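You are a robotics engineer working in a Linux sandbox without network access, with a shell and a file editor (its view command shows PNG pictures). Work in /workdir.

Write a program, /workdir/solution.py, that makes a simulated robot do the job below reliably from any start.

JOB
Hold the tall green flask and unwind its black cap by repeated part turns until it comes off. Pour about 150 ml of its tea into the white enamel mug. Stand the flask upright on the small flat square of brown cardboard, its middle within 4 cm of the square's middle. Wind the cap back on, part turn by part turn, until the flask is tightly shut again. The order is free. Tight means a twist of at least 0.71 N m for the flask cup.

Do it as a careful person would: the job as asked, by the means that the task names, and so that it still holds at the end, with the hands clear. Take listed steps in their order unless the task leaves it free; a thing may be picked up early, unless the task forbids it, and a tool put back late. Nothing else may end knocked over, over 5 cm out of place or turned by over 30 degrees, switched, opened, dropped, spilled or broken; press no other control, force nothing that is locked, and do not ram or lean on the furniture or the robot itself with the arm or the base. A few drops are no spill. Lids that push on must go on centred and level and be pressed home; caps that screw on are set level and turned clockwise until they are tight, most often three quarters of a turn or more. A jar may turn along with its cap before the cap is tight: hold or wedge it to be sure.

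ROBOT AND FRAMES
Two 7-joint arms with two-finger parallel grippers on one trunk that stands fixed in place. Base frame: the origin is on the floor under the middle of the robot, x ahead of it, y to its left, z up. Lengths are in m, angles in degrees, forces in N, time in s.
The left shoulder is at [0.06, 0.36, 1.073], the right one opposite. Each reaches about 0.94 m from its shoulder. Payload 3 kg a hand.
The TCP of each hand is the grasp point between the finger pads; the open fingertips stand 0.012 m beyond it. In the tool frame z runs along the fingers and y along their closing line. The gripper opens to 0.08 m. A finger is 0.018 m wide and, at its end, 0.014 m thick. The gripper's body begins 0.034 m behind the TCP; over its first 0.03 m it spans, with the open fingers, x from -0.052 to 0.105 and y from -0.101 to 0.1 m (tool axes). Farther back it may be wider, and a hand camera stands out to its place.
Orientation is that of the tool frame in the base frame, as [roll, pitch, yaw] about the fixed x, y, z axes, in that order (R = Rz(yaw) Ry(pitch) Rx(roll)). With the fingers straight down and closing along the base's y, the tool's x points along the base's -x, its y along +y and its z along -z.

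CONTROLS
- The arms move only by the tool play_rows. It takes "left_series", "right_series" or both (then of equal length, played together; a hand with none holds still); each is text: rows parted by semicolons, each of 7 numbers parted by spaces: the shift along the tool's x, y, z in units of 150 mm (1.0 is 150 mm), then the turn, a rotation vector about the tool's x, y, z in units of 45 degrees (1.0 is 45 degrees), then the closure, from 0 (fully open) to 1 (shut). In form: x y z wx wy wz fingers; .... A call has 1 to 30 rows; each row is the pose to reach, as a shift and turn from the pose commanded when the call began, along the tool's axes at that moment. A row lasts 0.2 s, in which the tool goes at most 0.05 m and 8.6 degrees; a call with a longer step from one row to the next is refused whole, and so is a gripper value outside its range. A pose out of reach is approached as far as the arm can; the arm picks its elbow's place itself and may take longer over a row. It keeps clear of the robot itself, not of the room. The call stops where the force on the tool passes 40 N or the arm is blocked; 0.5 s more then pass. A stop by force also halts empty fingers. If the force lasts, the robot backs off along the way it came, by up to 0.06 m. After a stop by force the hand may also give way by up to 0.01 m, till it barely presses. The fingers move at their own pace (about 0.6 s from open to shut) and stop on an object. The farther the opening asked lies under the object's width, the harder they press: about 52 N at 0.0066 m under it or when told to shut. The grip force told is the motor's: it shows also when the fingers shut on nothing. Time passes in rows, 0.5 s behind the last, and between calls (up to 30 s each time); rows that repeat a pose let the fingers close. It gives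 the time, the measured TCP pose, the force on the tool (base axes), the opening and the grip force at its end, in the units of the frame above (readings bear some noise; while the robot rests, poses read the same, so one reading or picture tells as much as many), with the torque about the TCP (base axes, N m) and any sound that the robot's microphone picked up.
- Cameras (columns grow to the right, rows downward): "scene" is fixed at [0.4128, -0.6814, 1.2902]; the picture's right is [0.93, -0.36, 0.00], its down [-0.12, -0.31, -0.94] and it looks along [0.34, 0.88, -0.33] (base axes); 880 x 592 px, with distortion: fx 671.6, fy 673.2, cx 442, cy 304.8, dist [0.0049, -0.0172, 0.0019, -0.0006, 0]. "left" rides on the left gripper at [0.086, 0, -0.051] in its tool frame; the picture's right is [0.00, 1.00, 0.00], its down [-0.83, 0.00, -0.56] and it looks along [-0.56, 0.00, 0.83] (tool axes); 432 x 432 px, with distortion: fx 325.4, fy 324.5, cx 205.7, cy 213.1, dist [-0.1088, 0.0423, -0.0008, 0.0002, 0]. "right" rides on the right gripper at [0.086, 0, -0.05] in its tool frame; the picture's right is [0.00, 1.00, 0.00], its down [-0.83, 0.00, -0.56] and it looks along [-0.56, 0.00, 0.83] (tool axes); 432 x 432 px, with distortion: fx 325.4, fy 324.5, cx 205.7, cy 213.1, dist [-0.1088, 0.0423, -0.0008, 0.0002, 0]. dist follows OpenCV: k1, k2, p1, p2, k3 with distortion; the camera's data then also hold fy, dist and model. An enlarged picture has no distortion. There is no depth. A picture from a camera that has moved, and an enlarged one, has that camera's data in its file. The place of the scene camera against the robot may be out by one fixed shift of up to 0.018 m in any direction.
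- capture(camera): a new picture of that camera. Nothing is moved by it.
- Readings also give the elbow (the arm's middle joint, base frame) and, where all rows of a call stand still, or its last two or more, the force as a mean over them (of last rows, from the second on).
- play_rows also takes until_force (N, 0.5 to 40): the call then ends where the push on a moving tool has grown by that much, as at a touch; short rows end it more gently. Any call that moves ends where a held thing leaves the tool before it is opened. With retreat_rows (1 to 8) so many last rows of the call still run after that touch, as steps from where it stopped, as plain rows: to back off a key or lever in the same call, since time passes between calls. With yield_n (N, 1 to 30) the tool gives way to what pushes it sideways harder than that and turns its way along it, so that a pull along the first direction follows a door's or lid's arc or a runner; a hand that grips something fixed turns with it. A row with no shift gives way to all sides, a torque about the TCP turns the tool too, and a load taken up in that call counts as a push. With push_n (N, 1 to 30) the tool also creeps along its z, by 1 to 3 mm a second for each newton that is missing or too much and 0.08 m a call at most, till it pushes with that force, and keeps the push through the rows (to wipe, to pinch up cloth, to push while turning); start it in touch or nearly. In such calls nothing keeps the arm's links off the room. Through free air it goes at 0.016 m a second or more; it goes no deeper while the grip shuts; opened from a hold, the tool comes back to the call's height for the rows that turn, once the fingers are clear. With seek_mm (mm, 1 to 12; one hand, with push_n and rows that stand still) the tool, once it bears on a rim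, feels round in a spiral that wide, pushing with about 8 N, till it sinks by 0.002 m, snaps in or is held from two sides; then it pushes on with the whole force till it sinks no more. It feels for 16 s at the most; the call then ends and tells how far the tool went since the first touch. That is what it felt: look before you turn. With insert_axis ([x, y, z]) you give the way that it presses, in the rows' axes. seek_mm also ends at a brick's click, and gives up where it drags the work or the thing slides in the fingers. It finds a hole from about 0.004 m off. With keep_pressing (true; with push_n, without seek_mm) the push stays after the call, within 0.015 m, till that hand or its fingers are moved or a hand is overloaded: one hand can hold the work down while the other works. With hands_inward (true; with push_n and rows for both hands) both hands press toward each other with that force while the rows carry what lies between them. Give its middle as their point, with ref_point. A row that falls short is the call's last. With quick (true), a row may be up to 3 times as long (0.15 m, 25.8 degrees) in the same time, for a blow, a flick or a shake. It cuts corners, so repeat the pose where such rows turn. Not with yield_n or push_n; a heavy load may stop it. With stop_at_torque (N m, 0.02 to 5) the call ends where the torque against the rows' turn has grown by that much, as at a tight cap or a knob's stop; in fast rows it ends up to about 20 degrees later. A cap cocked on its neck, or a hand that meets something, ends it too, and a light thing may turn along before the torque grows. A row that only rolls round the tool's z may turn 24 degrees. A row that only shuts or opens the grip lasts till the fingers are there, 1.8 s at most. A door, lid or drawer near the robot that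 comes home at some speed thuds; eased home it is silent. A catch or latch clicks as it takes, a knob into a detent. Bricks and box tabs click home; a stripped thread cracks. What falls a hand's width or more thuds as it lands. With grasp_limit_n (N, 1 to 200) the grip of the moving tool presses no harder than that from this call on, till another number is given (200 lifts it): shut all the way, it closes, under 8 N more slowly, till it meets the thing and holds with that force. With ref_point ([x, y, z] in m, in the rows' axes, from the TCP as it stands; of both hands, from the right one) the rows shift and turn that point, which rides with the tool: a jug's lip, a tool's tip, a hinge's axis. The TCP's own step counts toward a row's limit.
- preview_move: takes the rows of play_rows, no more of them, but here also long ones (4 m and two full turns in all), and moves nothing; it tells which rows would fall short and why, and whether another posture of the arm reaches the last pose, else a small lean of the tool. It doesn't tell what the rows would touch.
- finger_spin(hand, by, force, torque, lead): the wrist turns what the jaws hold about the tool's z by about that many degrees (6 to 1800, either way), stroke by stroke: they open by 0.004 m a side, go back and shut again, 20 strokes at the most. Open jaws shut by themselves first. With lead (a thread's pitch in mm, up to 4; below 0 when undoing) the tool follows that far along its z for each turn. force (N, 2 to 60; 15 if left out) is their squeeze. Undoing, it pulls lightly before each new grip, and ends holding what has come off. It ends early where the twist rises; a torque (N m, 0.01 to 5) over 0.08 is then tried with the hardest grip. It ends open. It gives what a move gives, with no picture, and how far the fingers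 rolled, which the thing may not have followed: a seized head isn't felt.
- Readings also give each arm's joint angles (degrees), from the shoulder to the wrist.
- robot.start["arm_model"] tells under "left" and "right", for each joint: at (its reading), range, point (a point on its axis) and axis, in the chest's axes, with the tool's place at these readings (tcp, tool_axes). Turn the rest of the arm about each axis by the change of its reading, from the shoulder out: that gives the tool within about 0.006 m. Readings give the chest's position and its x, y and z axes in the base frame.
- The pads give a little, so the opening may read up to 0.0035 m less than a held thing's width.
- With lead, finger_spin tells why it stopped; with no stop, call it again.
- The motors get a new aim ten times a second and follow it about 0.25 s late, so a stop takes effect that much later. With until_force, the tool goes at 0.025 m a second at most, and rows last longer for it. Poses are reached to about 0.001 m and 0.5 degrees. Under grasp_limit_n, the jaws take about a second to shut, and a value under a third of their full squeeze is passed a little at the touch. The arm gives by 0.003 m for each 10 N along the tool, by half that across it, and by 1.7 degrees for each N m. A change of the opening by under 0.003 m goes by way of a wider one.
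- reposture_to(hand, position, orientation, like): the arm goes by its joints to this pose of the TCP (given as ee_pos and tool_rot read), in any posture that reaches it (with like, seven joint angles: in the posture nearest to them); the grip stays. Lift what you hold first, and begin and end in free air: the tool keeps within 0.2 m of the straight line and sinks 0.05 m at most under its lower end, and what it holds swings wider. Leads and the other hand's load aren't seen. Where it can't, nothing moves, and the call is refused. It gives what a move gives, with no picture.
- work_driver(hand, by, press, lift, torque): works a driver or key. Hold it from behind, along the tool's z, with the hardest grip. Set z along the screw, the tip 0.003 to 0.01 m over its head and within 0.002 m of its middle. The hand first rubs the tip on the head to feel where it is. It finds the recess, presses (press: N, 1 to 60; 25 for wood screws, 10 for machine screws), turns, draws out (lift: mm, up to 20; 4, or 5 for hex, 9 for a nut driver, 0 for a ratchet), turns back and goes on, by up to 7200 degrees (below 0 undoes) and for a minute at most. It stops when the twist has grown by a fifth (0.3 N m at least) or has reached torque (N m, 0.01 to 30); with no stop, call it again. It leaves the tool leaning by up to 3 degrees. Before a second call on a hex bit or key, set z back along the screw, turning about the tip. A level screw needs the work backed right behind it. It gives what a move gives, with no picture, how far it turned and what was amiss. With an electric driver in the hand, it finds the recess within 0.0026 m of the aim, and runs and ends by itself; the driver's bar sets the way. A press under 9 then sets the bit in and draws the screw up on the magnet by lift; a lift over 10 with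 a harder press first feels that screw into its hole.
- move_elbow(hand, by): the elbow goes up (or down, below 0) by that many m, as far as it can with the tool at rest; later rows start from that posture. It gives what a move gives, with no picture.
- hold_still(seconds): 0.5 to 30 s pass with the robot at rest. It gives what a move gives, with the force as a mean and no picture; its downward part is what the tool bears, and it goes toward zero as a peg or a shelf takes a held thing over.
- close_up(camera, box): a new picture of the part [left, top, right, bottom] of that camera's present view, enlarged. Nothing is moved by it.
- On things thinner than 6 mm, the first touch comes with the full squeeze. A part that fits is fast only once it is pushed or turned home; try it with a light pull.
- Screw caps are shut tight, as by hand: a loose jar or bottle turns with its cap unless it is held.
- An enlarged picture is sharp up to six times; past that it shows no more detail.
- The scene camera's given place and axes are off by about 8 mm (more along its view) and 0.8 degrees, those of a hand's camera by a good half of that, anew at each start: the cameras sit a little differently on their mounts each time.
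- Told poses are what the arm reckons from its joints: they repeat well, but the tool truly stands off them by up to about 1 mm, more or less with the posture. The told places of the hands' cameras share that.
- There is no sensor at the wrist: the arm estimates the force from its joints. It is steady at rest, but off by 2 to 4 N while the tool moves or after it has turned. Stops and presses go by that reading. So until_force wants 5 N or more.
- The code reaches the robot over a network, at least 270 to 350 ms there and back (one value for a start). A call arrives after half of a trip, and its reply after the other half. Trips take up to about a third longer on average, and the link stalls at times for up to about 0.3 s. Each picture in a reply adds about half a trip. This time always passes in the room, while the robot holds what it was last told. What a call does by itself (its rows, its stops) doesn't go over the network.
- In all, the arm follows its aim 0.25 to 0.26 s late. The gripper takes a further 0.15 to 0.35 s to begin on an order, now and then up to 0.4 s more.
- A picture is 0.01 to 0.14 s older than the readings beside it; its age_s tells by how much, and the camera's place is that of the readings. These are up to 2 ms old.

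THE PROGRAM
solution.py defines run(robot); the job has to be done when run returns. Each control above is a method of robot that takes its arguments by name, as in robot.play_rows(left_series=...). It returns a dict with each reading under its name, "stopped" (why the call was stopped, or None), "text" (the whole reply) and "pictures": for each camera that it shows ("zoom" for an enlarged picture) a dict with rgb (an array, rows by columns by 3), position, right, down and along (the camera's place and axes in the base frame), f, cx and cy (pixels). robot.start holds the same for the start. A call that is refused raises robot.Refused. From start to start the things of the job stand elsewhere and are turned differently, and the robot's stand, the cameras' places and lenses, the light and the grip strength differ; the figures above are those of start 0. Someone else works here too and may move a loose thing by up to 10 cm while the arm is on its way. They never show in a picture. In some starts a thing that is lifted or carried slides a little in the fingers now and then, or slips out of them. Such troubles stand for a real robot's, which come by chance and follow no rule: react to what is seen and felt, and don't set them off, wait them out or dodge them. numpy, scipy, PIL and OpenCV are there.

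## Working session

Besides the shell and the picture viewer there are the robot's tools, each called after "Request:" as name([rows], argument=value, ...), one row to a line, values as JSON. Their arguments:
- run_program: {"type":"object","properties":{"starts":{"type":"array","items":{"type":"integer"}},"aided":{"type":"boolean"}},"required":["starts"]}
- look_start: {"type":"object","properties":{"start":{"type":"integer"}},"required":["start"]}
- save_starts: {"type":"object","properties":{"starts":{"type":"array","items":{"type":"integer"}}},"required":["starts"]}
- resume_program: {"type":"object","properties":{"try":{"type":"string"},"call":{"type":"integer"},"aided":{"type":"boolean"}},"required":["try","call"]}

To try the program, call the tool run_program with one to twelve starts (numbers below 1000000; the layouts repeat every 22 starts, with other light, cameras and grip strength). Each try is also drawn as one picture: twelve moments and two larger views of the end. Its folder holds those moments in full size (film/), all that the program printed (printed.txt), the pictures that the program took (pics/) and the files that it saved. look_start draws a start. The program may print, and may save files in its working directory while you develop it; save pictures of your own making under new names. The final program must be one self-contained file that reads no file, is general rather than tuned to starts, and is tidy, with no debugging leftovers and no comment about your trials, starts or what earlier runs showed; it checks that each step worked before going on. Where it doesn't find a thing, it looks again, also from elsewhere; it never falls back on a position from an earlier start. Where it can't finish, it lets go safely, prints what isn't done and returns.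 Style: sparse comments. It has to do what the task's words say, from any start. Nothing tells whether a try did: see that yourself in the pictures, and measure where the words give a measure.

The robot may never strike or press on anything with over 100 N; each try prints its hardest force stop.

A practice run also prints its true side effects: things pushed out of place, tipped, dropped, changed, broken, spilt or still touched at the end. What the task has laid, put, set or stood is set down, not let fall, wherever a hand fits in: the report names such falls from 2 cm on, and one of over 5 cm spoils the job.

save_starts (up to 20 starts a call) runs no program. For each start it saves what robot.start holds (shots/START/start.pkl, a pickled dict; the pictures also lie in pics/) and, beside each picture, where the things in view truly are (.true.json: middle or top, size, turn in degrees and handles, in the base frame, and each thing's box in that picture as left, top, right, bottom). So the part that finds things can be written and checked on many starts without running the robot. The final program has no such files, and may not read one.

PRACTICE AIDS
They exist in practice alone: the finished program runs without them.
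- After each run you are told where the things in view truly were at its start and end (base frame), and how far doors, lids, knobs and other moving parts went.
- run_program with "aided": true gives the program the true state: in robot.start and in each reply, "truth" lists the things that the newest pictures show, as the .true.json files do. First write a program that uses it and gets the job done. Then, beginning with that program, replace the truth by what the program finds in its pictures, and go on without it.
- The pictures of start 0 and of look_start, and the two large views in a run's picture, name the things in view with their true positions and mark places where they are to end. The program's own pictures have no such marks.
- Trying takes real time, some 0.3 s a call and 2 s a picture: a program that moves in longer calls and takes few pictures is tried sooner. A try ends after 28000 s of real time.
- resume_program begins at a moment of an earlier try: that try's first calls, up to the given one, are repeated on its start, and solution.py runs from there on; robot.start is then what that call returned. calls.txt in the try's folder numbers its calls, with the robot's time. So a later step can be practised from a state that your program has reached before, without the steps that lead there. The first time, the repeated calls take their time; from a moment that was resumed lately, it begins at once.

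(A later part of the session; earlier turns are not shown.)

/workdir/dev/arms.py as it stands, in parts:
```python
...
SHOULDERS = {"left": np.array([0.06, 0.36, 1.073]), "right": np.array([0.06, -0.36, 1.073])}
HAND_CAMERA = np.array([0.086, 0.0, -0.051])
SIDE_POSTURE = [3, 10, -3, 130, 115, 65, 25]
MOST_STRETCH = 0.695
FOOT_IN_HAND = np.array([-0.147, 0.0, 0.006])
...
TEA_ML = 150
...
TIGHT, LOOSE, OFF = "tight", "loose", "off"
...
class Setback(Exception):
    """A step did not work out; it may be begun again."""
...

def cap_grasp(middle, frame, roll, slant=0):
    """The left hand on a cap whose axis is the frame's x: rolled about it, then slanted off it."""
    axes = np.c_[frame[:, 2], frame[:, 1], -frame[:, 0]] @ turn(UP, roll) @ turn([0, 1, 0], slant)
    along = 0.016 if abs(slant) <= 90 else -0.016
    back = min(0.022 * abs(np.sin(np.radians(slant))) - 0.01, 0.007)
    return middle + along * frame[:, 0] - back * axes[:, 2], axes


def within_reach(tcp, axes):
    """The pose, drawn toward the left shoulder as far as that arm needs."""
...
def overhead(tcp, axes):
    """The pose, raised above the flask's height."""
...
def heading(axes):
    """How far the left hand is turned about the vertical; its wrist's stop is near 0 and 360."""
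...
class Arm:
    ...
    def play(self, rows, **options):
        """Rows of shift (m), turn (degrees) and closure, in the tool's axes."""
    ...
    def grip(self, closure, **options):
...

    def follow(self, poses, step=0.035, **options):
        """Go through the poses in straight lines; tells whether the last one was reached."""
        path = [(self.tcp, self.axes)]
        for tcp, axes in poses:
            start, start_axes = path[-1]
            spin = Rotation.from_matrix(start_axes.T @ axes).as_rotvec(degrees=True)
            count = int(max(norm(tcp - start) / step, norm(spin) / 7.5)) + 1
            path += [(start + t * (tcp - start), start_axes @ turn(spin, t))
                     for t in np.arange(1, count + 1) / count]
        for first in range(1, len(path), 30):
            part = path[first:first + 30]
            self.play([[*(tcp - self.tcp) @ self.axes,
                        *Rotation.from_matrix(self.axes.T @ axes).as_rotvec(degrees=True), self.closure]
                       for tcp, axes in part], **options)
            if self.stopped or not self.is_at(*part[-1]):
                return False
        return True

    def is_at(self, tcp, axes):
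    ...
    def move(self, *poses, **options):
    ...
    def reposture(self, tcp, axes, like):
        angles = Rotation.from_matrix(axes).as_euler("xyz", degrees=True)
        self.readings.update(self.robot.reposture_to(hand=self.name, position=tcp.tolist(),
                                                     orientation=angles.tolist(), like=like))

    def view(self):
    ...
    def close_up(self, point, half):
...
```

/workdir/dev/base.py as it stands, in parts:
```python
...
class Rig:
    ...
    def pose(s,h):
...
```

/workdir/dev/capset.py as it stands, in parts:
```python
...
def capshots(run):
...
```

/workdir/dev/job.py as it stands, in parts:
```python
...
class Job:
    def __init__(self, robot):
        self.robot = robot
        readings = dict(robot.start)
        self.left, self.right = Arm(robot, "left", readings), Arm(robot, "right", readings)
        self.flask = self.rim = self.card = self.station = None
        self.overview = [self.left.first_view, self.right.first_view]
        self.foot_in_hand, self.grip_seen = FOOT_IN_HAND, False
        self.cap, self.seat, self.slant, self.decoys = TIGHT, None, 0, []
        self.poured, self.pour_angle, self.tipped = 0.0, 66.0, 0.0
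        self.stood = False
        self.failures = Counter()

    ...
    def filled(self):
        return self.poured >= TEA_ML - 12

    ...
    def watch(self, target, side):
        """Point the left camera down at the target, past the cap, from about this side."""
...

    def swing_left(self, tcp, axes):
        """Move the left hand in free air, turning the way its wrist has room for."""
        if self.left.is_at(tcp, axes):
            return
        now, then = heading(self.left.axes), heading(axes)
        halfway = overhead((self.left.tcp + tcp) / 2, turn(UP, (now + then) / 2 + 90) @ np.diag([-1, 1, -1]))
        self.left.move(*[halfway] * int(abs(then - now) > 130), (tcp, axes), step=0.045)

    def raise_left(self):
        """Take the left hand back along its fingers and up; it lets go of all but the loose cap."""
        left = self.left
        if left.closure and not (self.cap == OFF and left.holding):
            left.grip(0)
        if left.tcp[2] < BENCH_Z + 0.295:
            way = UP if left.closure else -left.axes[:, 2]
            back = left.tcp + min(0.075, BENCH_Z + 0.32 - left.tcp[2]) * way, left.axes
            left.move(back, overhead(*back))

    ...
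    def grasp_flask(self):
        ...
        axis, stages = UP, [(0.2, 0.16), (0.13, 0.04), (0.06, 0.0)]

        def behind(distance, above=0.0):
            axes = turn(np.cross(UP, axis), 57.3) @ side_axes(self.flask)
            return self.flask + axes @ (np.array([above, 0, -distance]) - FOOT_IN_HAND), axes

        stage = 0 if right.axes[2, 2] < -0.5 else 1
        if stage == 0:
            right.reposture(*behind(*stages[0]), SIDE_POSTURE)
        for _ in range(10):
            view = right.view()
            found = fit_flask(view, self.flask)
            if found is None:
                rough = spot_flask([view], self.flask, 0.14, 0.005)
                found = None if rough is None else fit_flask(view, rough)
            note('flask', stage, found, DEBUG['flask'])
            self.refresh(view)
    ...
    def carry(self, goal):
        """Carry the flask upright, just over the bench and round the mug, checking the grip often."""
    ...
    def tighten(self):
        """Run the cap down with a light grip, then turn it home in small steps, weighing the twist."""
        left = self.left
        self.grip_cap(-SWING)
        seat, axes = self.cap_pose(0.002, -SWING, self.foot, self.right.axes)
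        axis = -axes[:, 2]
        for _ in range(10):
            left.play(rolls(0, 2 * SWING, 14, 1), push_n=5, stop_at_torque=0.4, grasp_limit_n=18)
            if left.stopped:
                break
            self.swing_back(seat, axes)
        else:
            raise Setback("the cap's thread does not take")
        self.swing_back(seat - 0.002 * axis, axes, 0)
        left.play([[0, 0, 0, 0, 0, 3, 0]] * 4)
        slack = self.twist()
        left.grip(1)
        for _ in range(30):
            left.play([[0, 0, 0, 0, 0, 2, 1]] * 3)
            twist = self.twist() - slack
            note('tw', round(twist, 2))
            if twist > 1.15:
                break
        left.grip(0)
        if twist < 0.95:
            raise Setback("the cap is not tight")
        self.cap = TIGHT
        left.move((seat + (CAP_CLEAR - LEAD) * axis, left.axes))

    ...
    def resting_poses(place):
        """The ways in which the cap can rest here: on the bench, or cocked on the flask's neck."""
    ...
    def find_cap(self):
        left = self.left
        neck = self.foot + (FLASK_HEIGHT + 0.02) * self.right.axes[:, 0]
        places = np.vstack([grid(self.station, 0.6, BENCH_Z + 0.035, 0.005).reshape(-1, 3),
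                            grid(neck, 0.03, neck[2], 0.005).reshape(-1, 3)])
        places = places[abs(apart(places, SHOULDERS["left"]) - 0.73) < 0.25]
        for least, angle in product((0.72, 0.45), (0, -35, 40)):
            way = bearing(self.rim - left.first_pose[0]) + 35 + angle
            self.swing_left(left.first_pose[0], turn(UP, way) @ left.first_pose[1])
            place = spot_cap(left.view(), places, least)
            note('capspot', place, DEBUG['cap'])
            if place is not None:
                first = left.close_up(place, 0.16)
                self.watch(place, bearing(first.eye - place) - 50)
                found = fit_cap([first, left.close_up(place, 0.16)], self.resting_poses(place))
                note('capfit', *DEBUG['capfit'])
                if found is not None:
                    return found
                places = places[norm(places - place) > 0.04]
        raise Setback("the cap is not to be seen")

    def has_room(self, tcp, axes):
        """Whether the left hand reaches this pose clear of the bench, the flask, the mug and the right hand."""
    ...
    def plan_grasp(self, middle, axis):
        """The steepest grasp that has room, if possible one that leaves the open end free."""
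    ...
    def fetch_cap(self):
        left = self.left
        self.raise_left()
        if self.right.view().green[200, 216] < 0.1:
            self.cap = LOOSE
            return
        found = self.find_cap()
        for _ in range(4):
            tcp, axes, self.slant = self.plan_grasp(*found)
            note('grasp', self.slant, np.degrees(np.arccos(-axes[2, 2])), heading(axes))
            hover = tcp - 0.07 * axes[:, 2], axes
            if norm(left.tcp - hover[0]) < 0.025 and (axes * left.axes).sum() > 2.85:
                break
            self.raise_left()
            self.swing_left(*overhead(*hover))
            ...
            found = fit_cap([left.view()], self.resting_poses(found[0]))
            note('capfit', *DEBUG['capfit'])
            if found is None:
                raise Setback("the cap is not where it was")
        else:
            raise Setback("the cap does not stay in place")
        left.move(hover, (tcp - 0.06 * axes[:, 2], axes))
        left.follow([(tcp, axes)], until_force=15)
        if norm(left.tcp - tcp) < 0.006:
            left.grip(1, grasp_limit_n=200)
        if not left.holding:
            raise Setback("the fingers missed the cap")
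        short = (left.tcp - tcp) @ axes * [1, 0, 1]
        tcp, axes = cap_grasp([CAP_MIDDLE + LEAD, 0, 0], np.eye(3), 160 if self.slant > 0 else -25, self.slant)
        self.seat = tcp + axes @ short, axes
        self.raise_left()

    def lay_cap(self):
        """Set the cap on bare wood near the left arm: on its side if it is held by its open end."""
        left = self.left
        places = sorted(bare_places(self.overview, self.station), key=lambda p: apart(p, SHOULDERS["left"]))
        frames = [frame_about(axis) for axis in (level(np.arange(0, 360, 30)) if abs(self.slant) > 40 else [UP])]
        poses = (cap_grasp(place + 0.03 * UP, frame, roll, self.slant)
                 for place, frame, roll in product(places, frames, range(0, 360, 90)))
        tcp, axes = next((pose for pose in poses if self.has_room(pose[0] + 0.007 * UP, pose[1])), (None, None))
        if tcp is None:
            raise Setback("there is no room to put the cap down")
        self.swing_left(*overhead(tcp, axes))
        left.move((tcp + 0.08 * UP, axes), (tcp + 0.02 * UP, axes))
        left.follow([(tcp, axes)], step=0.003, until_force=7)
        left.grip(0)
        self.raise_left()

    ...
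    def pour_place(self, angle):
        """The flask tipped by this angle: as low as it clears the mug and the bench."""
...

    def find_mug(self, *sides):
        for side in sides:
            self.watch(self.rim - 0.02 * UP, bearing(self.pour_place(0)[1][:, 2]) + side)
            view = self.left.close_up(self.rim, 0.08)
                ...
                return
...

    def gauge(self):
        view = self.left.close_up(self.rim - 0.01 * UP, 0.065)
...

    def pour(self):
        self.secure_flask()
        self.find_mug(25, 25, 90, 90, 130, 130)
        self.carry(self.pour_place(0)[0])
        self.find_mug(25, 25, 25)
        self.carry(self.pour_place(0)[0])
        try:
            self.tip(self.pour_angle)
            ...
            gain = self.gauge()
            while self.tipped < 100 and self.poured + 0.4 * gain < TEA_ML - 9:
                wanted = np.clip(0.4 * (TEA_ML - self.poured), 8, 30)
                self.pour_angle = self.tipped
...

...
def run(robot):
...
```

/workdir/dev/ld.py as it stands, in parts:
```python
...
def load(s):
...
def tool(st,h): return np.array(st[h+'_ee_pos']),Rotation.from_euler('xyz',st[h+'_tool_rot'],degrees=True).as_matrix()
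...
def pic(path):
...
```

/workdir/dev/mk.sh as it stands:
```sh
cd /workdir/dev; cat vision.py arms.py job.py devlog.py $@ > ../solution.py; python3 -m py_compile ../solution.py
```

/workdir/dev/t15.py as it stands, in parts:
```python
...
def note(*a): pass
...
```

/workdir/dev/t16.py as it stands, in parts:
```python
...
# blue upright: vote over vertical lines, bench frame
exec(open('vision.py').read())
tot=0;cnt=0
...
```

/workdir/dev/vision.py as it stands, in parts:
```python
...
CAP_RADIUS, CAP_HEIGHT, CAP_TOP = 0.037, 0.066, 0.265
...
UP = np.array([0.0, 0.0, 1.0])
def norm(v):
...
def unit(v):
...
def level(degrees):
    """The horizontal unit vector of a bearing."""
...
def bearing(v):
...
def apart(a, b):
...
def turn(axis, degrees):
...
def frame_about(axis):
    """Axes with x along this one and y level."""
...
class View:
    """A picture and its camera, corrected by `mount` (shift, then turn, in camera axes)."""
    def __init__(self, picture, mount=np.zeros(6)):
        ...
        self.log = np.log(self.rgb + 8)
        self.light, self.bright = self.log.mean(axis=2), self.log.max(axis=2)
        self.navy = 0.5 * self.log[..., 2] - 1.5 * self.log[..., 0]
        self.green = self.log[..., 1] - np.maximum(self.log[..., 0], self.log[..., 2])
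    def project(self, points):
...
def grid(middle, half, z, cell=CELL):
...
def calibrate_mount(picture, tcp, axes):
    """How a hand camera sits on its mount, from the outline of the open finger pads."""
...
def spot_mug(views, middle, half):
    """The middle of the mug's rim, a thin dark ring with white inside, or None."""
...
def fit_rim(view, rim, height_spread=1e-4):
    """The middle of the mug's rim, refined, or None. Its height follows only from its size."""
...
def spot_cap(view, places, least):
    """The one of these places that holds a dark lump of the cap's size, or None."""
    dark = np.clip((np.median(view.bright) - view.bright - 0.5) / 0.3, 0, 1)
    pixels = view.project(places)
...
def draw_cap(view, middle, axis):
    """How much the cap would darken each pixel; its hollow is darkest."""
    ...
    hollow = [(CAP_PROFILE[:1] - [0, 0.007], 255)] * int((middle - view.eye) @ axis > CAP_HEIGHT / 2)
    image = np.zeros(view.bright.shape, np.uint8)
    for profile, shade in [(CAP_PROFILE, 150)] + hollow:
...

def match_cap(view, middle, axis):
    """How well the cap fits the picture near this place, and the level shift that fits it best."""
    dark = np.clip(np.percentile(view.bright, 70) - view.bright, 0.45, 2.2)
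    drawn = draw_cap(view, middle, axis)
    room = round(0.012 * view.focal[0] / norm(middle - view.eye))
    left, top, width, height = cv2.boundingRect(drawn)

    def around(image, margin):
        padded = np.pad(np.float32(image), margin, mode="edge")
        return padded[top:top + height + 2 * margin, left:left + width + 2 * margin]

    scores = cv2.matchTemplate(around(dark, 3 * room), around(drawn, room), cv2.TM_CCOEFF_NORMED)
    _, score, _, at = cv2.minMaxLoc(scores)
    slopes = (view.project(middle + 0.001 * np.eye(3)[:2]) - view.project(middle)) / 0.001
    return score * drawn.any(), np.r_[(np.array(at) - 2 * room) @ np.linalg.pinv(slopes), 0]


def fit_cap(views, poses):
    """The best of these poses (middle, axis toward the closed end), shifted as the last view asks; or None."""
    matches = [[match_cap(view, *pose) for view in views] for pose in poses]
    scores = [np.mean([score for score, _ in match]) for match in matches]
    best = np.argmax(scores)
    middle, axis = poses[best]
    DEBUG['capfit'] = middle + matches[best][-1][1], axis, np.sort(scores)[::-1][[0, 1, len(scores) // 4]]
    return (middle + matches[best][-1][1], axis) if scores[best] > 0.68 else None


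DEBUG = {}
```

View /workdir/pics/a.png

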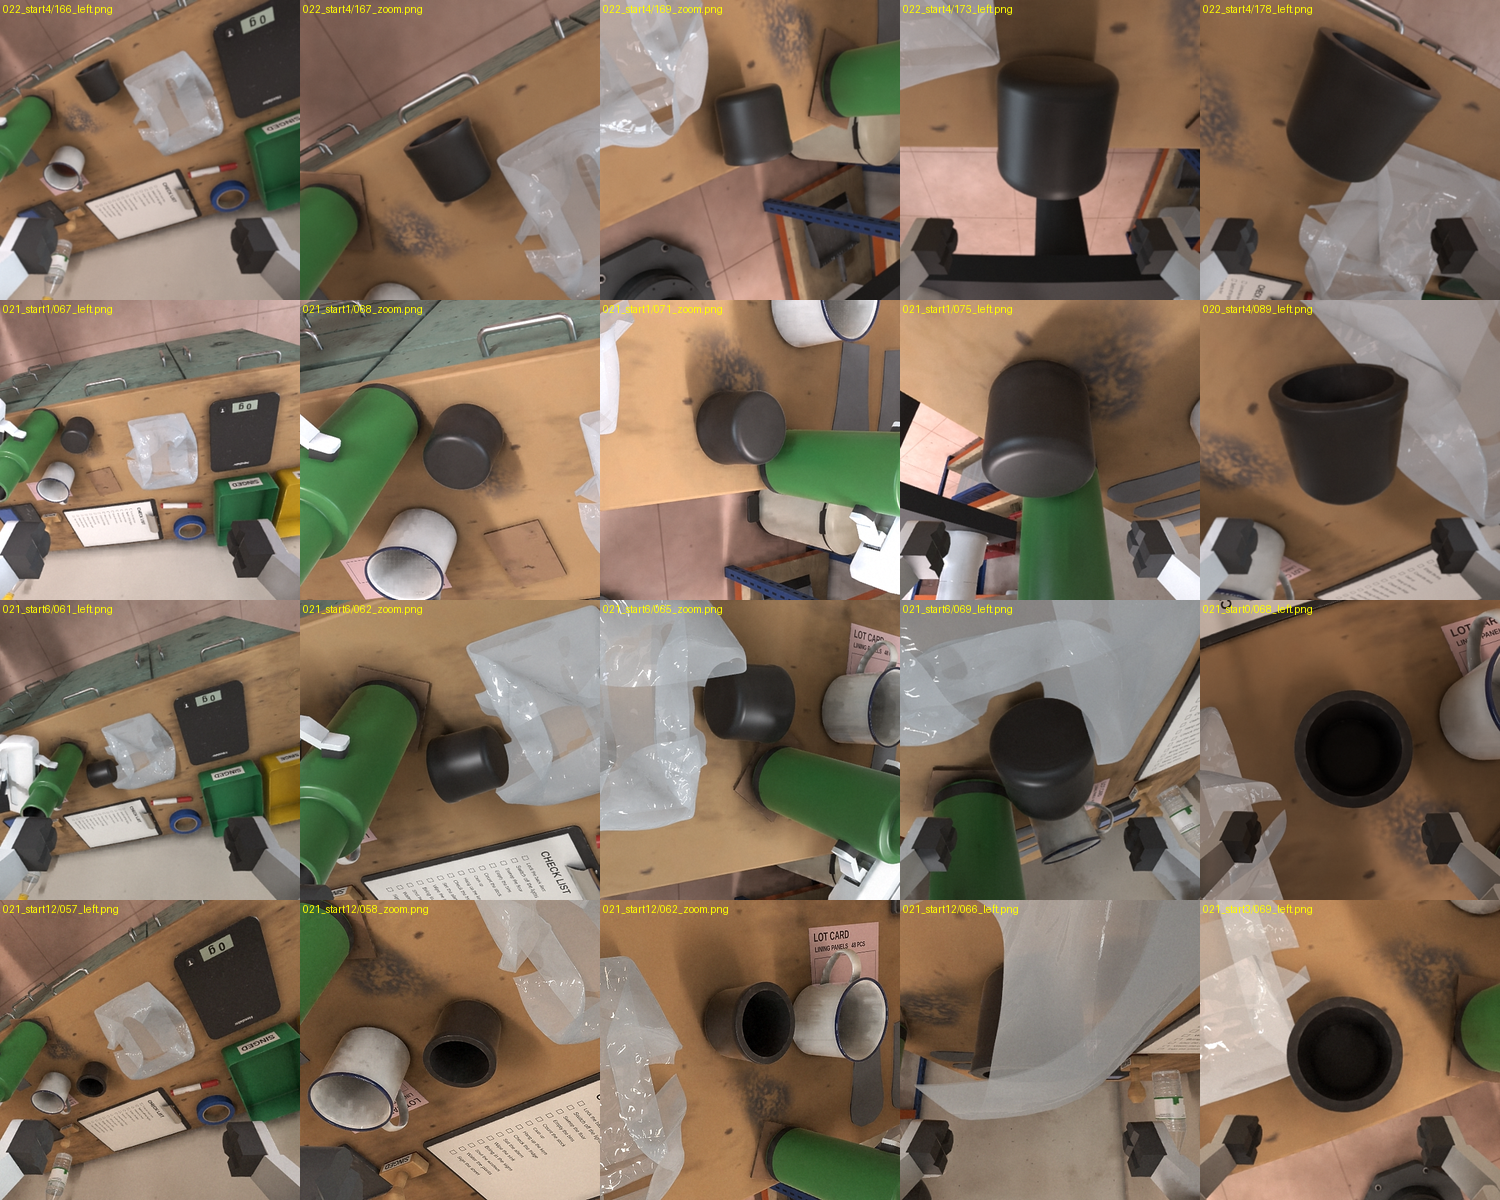

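```bash
cd /workdir/dev && python3 - <<'P'
s=open('vision.py').read()
s=s.replace("""        self.light, self.bright = self.log.mean(axis=2), self.log.max(axis=2)
""","""        self.light, bright = self.log.mean(axis=2), self.log.max(axis=2)
        self.black = np.percentile(bright, 70) - bright - KC * np.maximum(np.ptp(self.log, axis=2) - C0, 0)
""")
s=s.replace("np.clip((np.median(view.bright) - view.bright - 0.5) / 0.3, 0, 1)","np.clip((view.black - S0) / 0.3, 0, 1)")
s=s.replace("np.zeros(view.bright.shape, np.uint8)","np.zeros(view.black.shape, np.uint8)")
s=s.replace("np.clip(np.percentile(view.bright, 70) - view.bright, 0.45, 2.2)","np.interp(view.black, *RAMP)")
s=s.replace("DEBUG = {}","DEBUG = {}\nKC, C0, S0, RAMP = 1.5, 0.35, 0.5, ([0.45, 0.9, 1.5, 2.1], [0, 1, 1, 1.7])")
open('vision.py','w').write(s)
P
cat > t19.py <<'P'
from capset import *
import sys,time
from multiprocessing import Pool
exec(open('vision.py').read()+open('arms.py').read())
for a in sys.argv[1:]: exec(a)
np.set_printoptions(precision=3,suppress=True,linewidth=200)
def half(p):
    p=dict(p); p['rgb']=cv2.resize(p['rgb'],None,fx=.5,fy=.5,interpolation=cv2.INTER_AREA)
    for k in ('f','fy'): 
        if p.get(k): p[k]/=2
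    for k in ('cx','cy'): p[k]=(p[k]+.5)/2-.5
    return p
def poses(m):
    return [(np.r_[m[:2],0.833],a) for a in (UP,-UP)]+[(np.r_[m[:2],0.837],a) for a in level(np.arange(0,360,10))]
def name(a): return 'up' if a[2]>.5 else 'inv' if a[2]<-.5 else '%d'%round(bearing(a))
cases={'020_start3':[61,63,66],'020_start4':[80,82,85,89],'020_start6':[54,56,59],'020_start8':[58,60,63,67],'021_start0':[60,61,64,68],'021_start1':[67,68,71,75],'021_start10':[56,57,60],'021_start12':[57,58,62,66],'021_start3':[61,62,65,69],'021_start6':[54,62,65,69],'022_start4':[144,145,148,151],'022_start4 ':[166,167,169,173,178],'020_start10':[54],'020_start12':[58],'020_start2':[60],'020_start3 ':[61,68,71]}
def one(item):
    key,ns=item; run=key.strip(); s=int(run.split('start')[1]); st,t=load(s); m,_=calibrate_mount(st['pictures']['left'],*tool(st,'left'))
    sh={int(n[:3]):(n,c,tl) for n,c,tl in capshots(run)}
    views=[View(half(p) if 'zoom' in sh[n][0] else p,m) for n in ns for p in [pic(run+'/'+sh[n][0])]]
    true=np.array(sh[ns[0]][1]); places=grid((0.65,-0.1),.6,.835,.005).reshape(-1,3); places=places[abs(apart(places, SHOULDERS["left"]) - 0.73) < 0.25]
    mid=spot_cap(views[0],places,0.1); o='%s tilt %3d spot %.2f err %2.0f'%(key[:11].ljust(11),sh[ns[0]][2],DEBUG['cap'],1000*apart(mid,true))
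    spot_cap(views[0],places[apart(places,true)>0.06],0.1); o+=' decoy %.2f'%DEBUG['cap']
    if key=='020_start3 ': mid=np.array([0.729,0.422,0.835])
    for vs in [views[1:3]]+[[v] for v in views[3:]]:
        if not vs: continue
        P=poses(mid); M=[[match_cap(v,*p) for v in vs] for p in P]; S=np.array([np.mean([x[0] for x in r]) for r in M]); b=S.argmax(); a=P[b][1]
        other=max(s for s,p in zip(S,P) if p[1]@a<0.5); mid=P[b][0]+M[b][-1][1]
        o+=' | %s %.2f/%.2f %s'%(name(a),S[b],other,((mid-true)[:2]*1000).round())
    return o
with Pool(8) as p: print('\n'.join(p.map(one,cases.items())))
P
nproc; time python3 t19.py
```

```text
2
020_start3  tilt 180 spot 0.83 err  8 decoy 0.62 | inv 0.86/0.76 [4. 2.]
020_start4  tilt  90 spot 0.91 err  5 decoy 0.55 | -40 0.87/0.86 [-1. -1.] | -40 0.94/0.91 [-0.  2.]
020_start6  tilt 179 spot 0.91 err 14 decoy 0.55 | inv 0.92/0.83 [2. 2.]
020_start8  tilt  90 spot 0.85 err  7 decoy 0.60 | -60 0.84/0.82 [9. 3.] | -50 0.86/0.84 [2. 1.]
021_start0  tilt 180 spot 0.86 err  5 decoy 0.63 | inv 0.91/0.81 [4. 4.] | inv 0.97/0.88 [-0.  1.]
021_start1  tilt   0 spot 0.91 err 11 decoy 0.57 | up 0.86/0.79 [1. 1.] | -120 0.79/0.75 [14.  1.]
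021_start10 tilt  97 spot 0.94 err  1 decoy 0.57 | 160 0.84/0.82 [ 0. -1.]
021_start12 tilt 180 spot 0.88 err  6 decoy 0.58 | inv 0.92/0.82 [ 4. -2.] | -30 0.45/0.28 [1. 5.]
021_start3  tilt 180 spot 0.78 err  4 decoy 0.61 | inv 0.86/0.73 [5. 2.] | inv 0.97/0.88 [-1.  1.]
021_start6  tilt  90 spot 0.75 err 12 decoy 0.55 | 90 0.79/0.74 [2. 1.] | 90 0.81/0.78 [-0. -1.]
022_start4  tilt  90 spot 0.91 err  9 decoy 0.55 | -30 0.90/0.89 [1. 4.] | -30 0.90/0.79 [-1. -0.]
022_start4  tilt  90 spot 0.90 err  4 decoy 0.54 | 180 0.87/0.87 [-4.  5.] | 0 0.75/0.73 [1. 0.] | 0 0.90/0.89 [1. 0.]
020_start10 tilt  90 spot 0.88 err 18 decoy 0.56
020_start12 tilt 180 spot 0.83 err 12 decoy 0.58
020_start2  tilt  69 spot 0.61 err 248 decoy 0.61
020_start3  tilt 180 spot 0.83 err  8 decoy 0.62 | 170 0.50/0.49 [-94. 411.]
real	0m4.011s
user	0m6.823s
sys	0m0.673s
```

```bash
cd /workdir/dev && python3 - <<'P'
s=open('vision.py').read()
s=s.replace("""        return padded[top:top + height + 2 * margin, left:left + width + 2 * margin]
""","""        part = padded[top:top + height + 2 * margin, left:left + width + 2 * margin]
        return cv2.GaussianBlur(part, (0, 0), room * G0) - HP * cv2.GaussianBlur(part, (0, 0), room * G1)
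""")
s=s.replace("DEBUG = {}","DEBUG = {}\nG0, G1, HP = 0.06, 0.25, 0.9")
open('vision.py','w').write(s)
P
sed -i 's/level(np.arange(0,360,10))/level(np.arange(0,360,6))/; s/Pool(8)/Pool(2)/' t19.py; python3 t19.py | grep '|' | cut -c1-21,49-; echo;  python3 t19.py 'RAMP=([0.2,0.9,1.3,2.1],[0,1,1.2,2.2])' HP=1 | grep '|' | cut -c1-21,49-
```

```text
020_start3  tilt 180  | inv 0.64/0.42 [3. 3.]
020_start4  tilt  90  | -42 0.59/0.51 [-3.  5.] | -36 0.63/0.50 [0. 3.]
020_start6  tilt 179  | inv 0.68/0.47 [2. 2.]
020_start8  tilt  90  | -54 0.58/0.47 [1. 6.] | -54 0.51/0.49 [-2.  2.]
021_start0  tilt 180  | inv 0.57/0.42 [4. 4.] | inv 0.83/0.43 [0. 1.]
021_start1  tilt   0  | up 0.52/0.37 [1. 1.] | up 0.45/0.38 [ 1. -1.]
021_start10 tilt  97  | 156 0.47/0.45 [-4.  0.]
021_start12 tilt 180  | inv 0.58/0.45 [ 4. -2.] | -24 0.41/0.21 [ 5. 17.]
021_start3  tilt 180  | inv 0.53/0.44 [4. 0.] | inv 0.82/0.43 [-1.  2.]
021_start6  tilt  90  | 90 0.54/0.44 [3. 1.] | 90 0.53/0.44 [-0. -1.]
022_start4  tilt  90  | -24 0.55/0.49 [-0.  6.] | -30 0.54/0.43 [-1. -1.]
022_start4  tilt  90  | 0 0.50/0.48 [-4.  7.] | -6 0.49/0.40 [-1. -0.] | -6 0.62/0.48 [-0.  0.]
020_start3  tilt 180  | 180 0.31/0.28 [-93. 409.]

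020_start3  tilt 180  | inv 0.58/0.32 [3. 3.]
020_start4  tilt  90  | -42 0.47/0.33 [-3.  5.] | -36 0.54/0.32 [0. 2.]
020_start6  tilt 179  | inv 0.53/0.32 [2. 2.]
020_start8  tilt  90  | -54 0.52/0.35 [2. 5.] | -54 0.46/0.37 [-2.  1.]
021_start0  tilt 180  | inv 0.50/0.27 [3. 6.] | inv 0.72/0.24 [-0.  1.]
021_start1  tilt   0  | up 0.45/0.28 [1. 1.] | up 0.41/0.27 [ 1. -0.]
021_start10 tilt  97  | 156 0.38/0.32 [-4.  0.]
021_start12 tilt 180  | inv 0.52/0.28 [ 4. -2.] | -24 0.34/0.21 [ 5. 18.]
021_start3  tilt 180  | inv 0.48/0.27 [4. 0.] | inv 0.68/0.22 [-1.  2.]
021_start6  tilt  90  | 90 0.47/0.35 [3. 1.] | 90 0.43/0.34 [-0. -1.]
022_start4  tilt  90  | -24 0.44/0.31 [-0.  6.] | -30 0.47/0.30 [-1. -1.]
022_start4  tilt  90  | 0 0.43/0.37 [-3.  6.] | -6 0.40/0.27 [0. 0.] | -6 0.60/0.33 [-0.  1.]
020_start3  tilt 180  | 90 0.20/0.20 [-99. 402.]
```

```bash
cd /workdir/dev && python3 - <<'P'
def edit(path, *pairs):
    s=open(path).read()
    for a,b in pairs:
        assert s.count(a)==1,(path,a,s.count(a))
        s=s.replace(a,b)
    open(path,'w').write(s)
open('ed.py','w').write('''def edit(path, *pairs):
    s=open('/workdir/dev/'+path).read()
    for a,b in pairs:
        if isinstance(a,tuple):
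            assert s.count(a[0])==1,(path,a,s.count(a[0]))
            i=s.index(a[0]); j=s.index(a[1],i+1); s=s[:i]+b+s[j:]
        else:
            assert s.count(a)==1,(path,a,s.count(a))
            s=s.replace(a,b)
    open('/workdir/dev/'+path,'w').write(s)
''')
from ed import edit
edit('vision.py',
("bright - KC * np.maximum(np.ptp(self.log, axis=2) - C0, 0)","bright - 1.5 * np.maximum(np.ptp(self.log, axis=2) - 0.35, 0)"),
("(view.black - S0)","(view.black - 0.5)"),
(("def match_cap","DEBUG = {}"),'''def match_cap(view, middle, axis):
    """How well the cap's edges fit the picture near this place, and the level shift that fits best."""
    drawn = draw_cap(view, middle, axis)
    if not drawn.any():
        return 0.0, np.zeros(3)
    room = round(0.012 * view.focal[0] / norm(middle - view.eye))
    left, top, width, height = cv2.boundingRect(drawn)

    def around(image, margin):
        size = width + 2 * margin, height + 2 * margin
        return cv2.getRectSubPix(np.float32(image), size, (left + (width - 1) / 2, top + (height - 1) / 2))

    def edges(part):
        return np.float32(cv2.GaussianBlur(part, (0, 0), 0.06 * room) - cv2.GaussianBlur(part, (0, 0), 0.25 * room))

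    dark = np.interp(around(view.black, 3 * room), [0.2, 0.9, 1.3, 2.1], [0, 1, 1.2, 2.2])
    _, score, _, at = cv2.minMaxLoc(cv2.matchTemplate(edges(dark), edges(around(drawn, room)), cv2.TM_CCOEFF_NORMED))
    slopes = (view.project(middle + 0.001 * np.eye(3)[:2]) - view.project(middle)) / 0.001
    return score, np.r_[(np.array(at) - 2 * room) @ np.linalg.pinv(slopes), 0]


def fit_cap(views, poses, least):
    """The best of these poses (middle, axis toward the closed end), shifted as the last view asks; or None."""
    matches = [[match_cap(view, *pose) for view in views] for pose in poses]
    scores = [np.mean([score for score, _ in match]) for match in matches]
    best = np.argmax(scores)
    middle, axis = poses[best]
    DEBUG['capfit'] = middle + matches[best][-1][1], axis, np.sort(scores)[::-1][[0, len(scores) // 4]]
    return (middle + matches[best][-1][1], axis) if scores[best] > least else None


'''))
s=open('vision.py').read(); s=s[:s.index('DEBUG = {}')]+'DEBUG = {}\n'; open('vision.py','w').write(s)
edit('arms.py',
("SIDE_POSTURE = [3, 10, -3, 130, 115, 65, 25]\n",""),
('''def cap_grasp(''','''def side_posture(foot):
    """Joint angles for that grasp; on a long reach the elbow is tucked in, clear of the shelving."""
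    tuck = np.interp(apart(foot, SHOULDERS["right"]), [0.65, 0.8], [3, 33])
    return [tuck, 10, -tuck, 130, 115 + tuck / 5, 65, 25]


def cap_grasp('''),
(("    def follow(","            part = path"),'''    def path(self, poses, step):
        """Poses one row apart, on straight lines from here through these."""
        path = [(self.tcp, self.axes)]
        for tcp, axes in poses:
            start, start_axes = path[-1]
            spin = Rotation.from_matrix(start_axes.T @ axes).as_rotvec(degrees=True)
            count = int(max(norm(tcp - start) / step, norm(spin) / 7.5)) + 1
            path += [(start + t * (tcp - start), start_axes @ turn(spin, t))
                     for t in np.arange(1, count + 1) / count]
        return path[1:]

    def follow(self, poses, step=0.035, **options):
        """Go through the poses; tells whether the last one was reached."""
        path = self.path(poses, step)
        for first in range(0, len(path), 30):
'''),
("like=like))","like=[float(q) for q in like]))"))
edit('job.py',
("self.cap, self.seat, self.slant, self.decoys = TIGHT, None, 0, []","self.cap, self.seat, self.slant = TIGHT, None, 0"),
("self.poured >= TEA_ML - 12","self.poured >= TEA_ML - 16"),
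("SIDE_POSTURE","side_posture(self.flask)"),
(("    def swing_left","    def raise_left"),'''    def swing_left(self, tcp, axes):
        """Move the left hand in free air, within its reach and turning the way its wrist has room for."""
        left = self.left
        if left.is_at(*within_reach(tcp, axes)):
            return
        now, then = heading(left.axes), heading(axes)
        halfway = overhead((left.tcp + tcp) / 2, turn(UP, (now + then) / 2 + 90) @ np.diag([-1, 1, -1]))
        path = left.path([halfway] * int(abs(then - now) > 130) + [(tcp, axes)], 0.04)
        left.move(*[within_reach(*pose) for pose in path], step=0.045)

'''),
("""        for _ in range(30):
            left.play([[0, 0, 0, 0, 0, 2, 1]] * 3)""","""        for count in range(30):
            left.play([[0, 0, 0, 0, 0, 2, 1]] * 3)"""),
("if twist > 1.15:","if twist > 1.15 or (count > 8 and twist < 0.3):"),
("product((0.72, 0.45)","product((0.7, 0.45)"),
("self.resting_poses(place))","self.resting_poses(place), 0.27)"),
(("        found = self.find_cap()","        if norm(left.tcp - tcp) < 0.006"),'''        middle, axis = self.find_cap()
        tcp, axes, self.slant = self.plan_grasp(middle, axis)
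        note('grasp', self.slant, np.degrees(np.arccos(-axes[2, 2])), heading(axes))
        hover = tcp - 0.07 * axes[:, 2], axes
        self.swing_left(*overhead(*hover))
        left.move(hover)
        closer = fit_cap([left.view()], [pose for pose in self.resting_poses(middle) if pose[1] @ axis > 0.93], 0.37)
        note('capfit', *DEBUG['capfit'])
        if closer is not None:
            spin = turn(np.cross(axis, closer[1]), 57.3)
            tcp, axes = closer[0] + spin @ (tcp - middle), spin @ axes
        left.move((tcp - 0.065 * axes[:, 2], axes))
        left.follow([(tcp, axes)], until_force=15)
'''),
(("        frames = [frame_about(axis) for","        left.grip(0)\n        self.raise_left()\n\n    # Pouring"),'''        lying = [(level(way) - np.tan(np.radians(dip)) * UP, CAP_RADIUS + 0.0003 * dip)
                 for dip in (0, 10, 20) for way in range(0, 360, 30)]
        rests = lying if abs(self.slant) > 40 else [(UP, CAP_HEIGHT / 2)]
        poses = (cap_grasp(place + height * UP, frame_about(unit(axis)), roll, self.slant)
                 for place, (axis, height), roll in product(places, rests, range(0, 360, 90)))
        tcp, axes = next((pose for pose in poses if self.has_room(*pose)), (None, None))
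        if tcp is None:
            raise Setback("there is no room to put the cap down")
        self.swing_left(*overhead(tcp, axes))
        left.move((tcp + 0.1 * UP, axes), (tcp + 0.05 * UP, axes))
        left.follow([(tcp - 0.007 * UP, axes)], step=0.003, until_force=7)
'''),
(("    def find_mug","    def gauge"),'''    def sees_mug(self, side):
        """Aim the left camera at the mug, following it if it has moved; tells whether it is in sight."""
        for _ in range(3):
            self.watch(self.rim - 0.02 * UP, bearing(self.pour_place(0)[1][:, 2]) + side)
            view = self.left.close_up(self.rim, 0.08)
            rim = spot_mug([view], self.rim, 0.03)
            rim = None if rim is None else fit_rim(view, rim, 0.002)
            note('mug', rim, DEBUG['mug'])
            if rim is not None:
                self.rim = rim
                return True
            rim = spot_mug([self.left.view()], self.rim, 0.15)
            if rim is None:
                break
            self.rim = rim
        return False

    def approach_mug(self):
        self.sees_mug(25)
        for side in (25, 25, 0, 60, 25):
            self.carry(self.pour_place(0)[0])
            if self.sees_mug(side) and apart(self.foot, self.pour_place(0)[0]) < 0.005:
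                return
        raise Setback("the mug is not to be seen")

'''),
("""        self.find_mug(25, 25, 90, 90, 130, 130)
        self.carry(self.pour_place(0)[0])
        self.find_mug(25, 25, 25)
        self.carry(self.pour_place(0)[0])
""","        self.approach_mug()\n"),
("self.poured + 0.4 * gain < TEA_ML - 9:","self.poured + 0.4 * gain < TEA_ML - 11:"),
("(TEA_ML - self.poured), 8, 30)","(TEA_ML - self.poured), 5, 30)"),
)
P
cd ..; sh dev/mk.sh; cat dev/x2.py
```

```text
def _run(robot):
    job = Job(robot); job.survey(); job.uncap()
    left = job.left
    k = int(abs(robot.start['left_ee_pos'][0]) * 1e4 + abs(robot.start['left_ee_pos'][1]) * 1e4) % 5
    way = job.right.axes[:, 2] @ left.axes
    note('DROP ROW', k)
    left.play([[*(way * 0.018 * i), 0, 0, 0, int(i < k)] for i in range(0, k + 4)])
    job.right.readings.update(robot.hold_still(seconds=3))
    robot.capture(camera='scene')
    spot = job.station + 0.1 * job.right.axes[:, 2]
    job.watch(spot, 140); left.view()
    job.watch(spot, 90); left.view()
```

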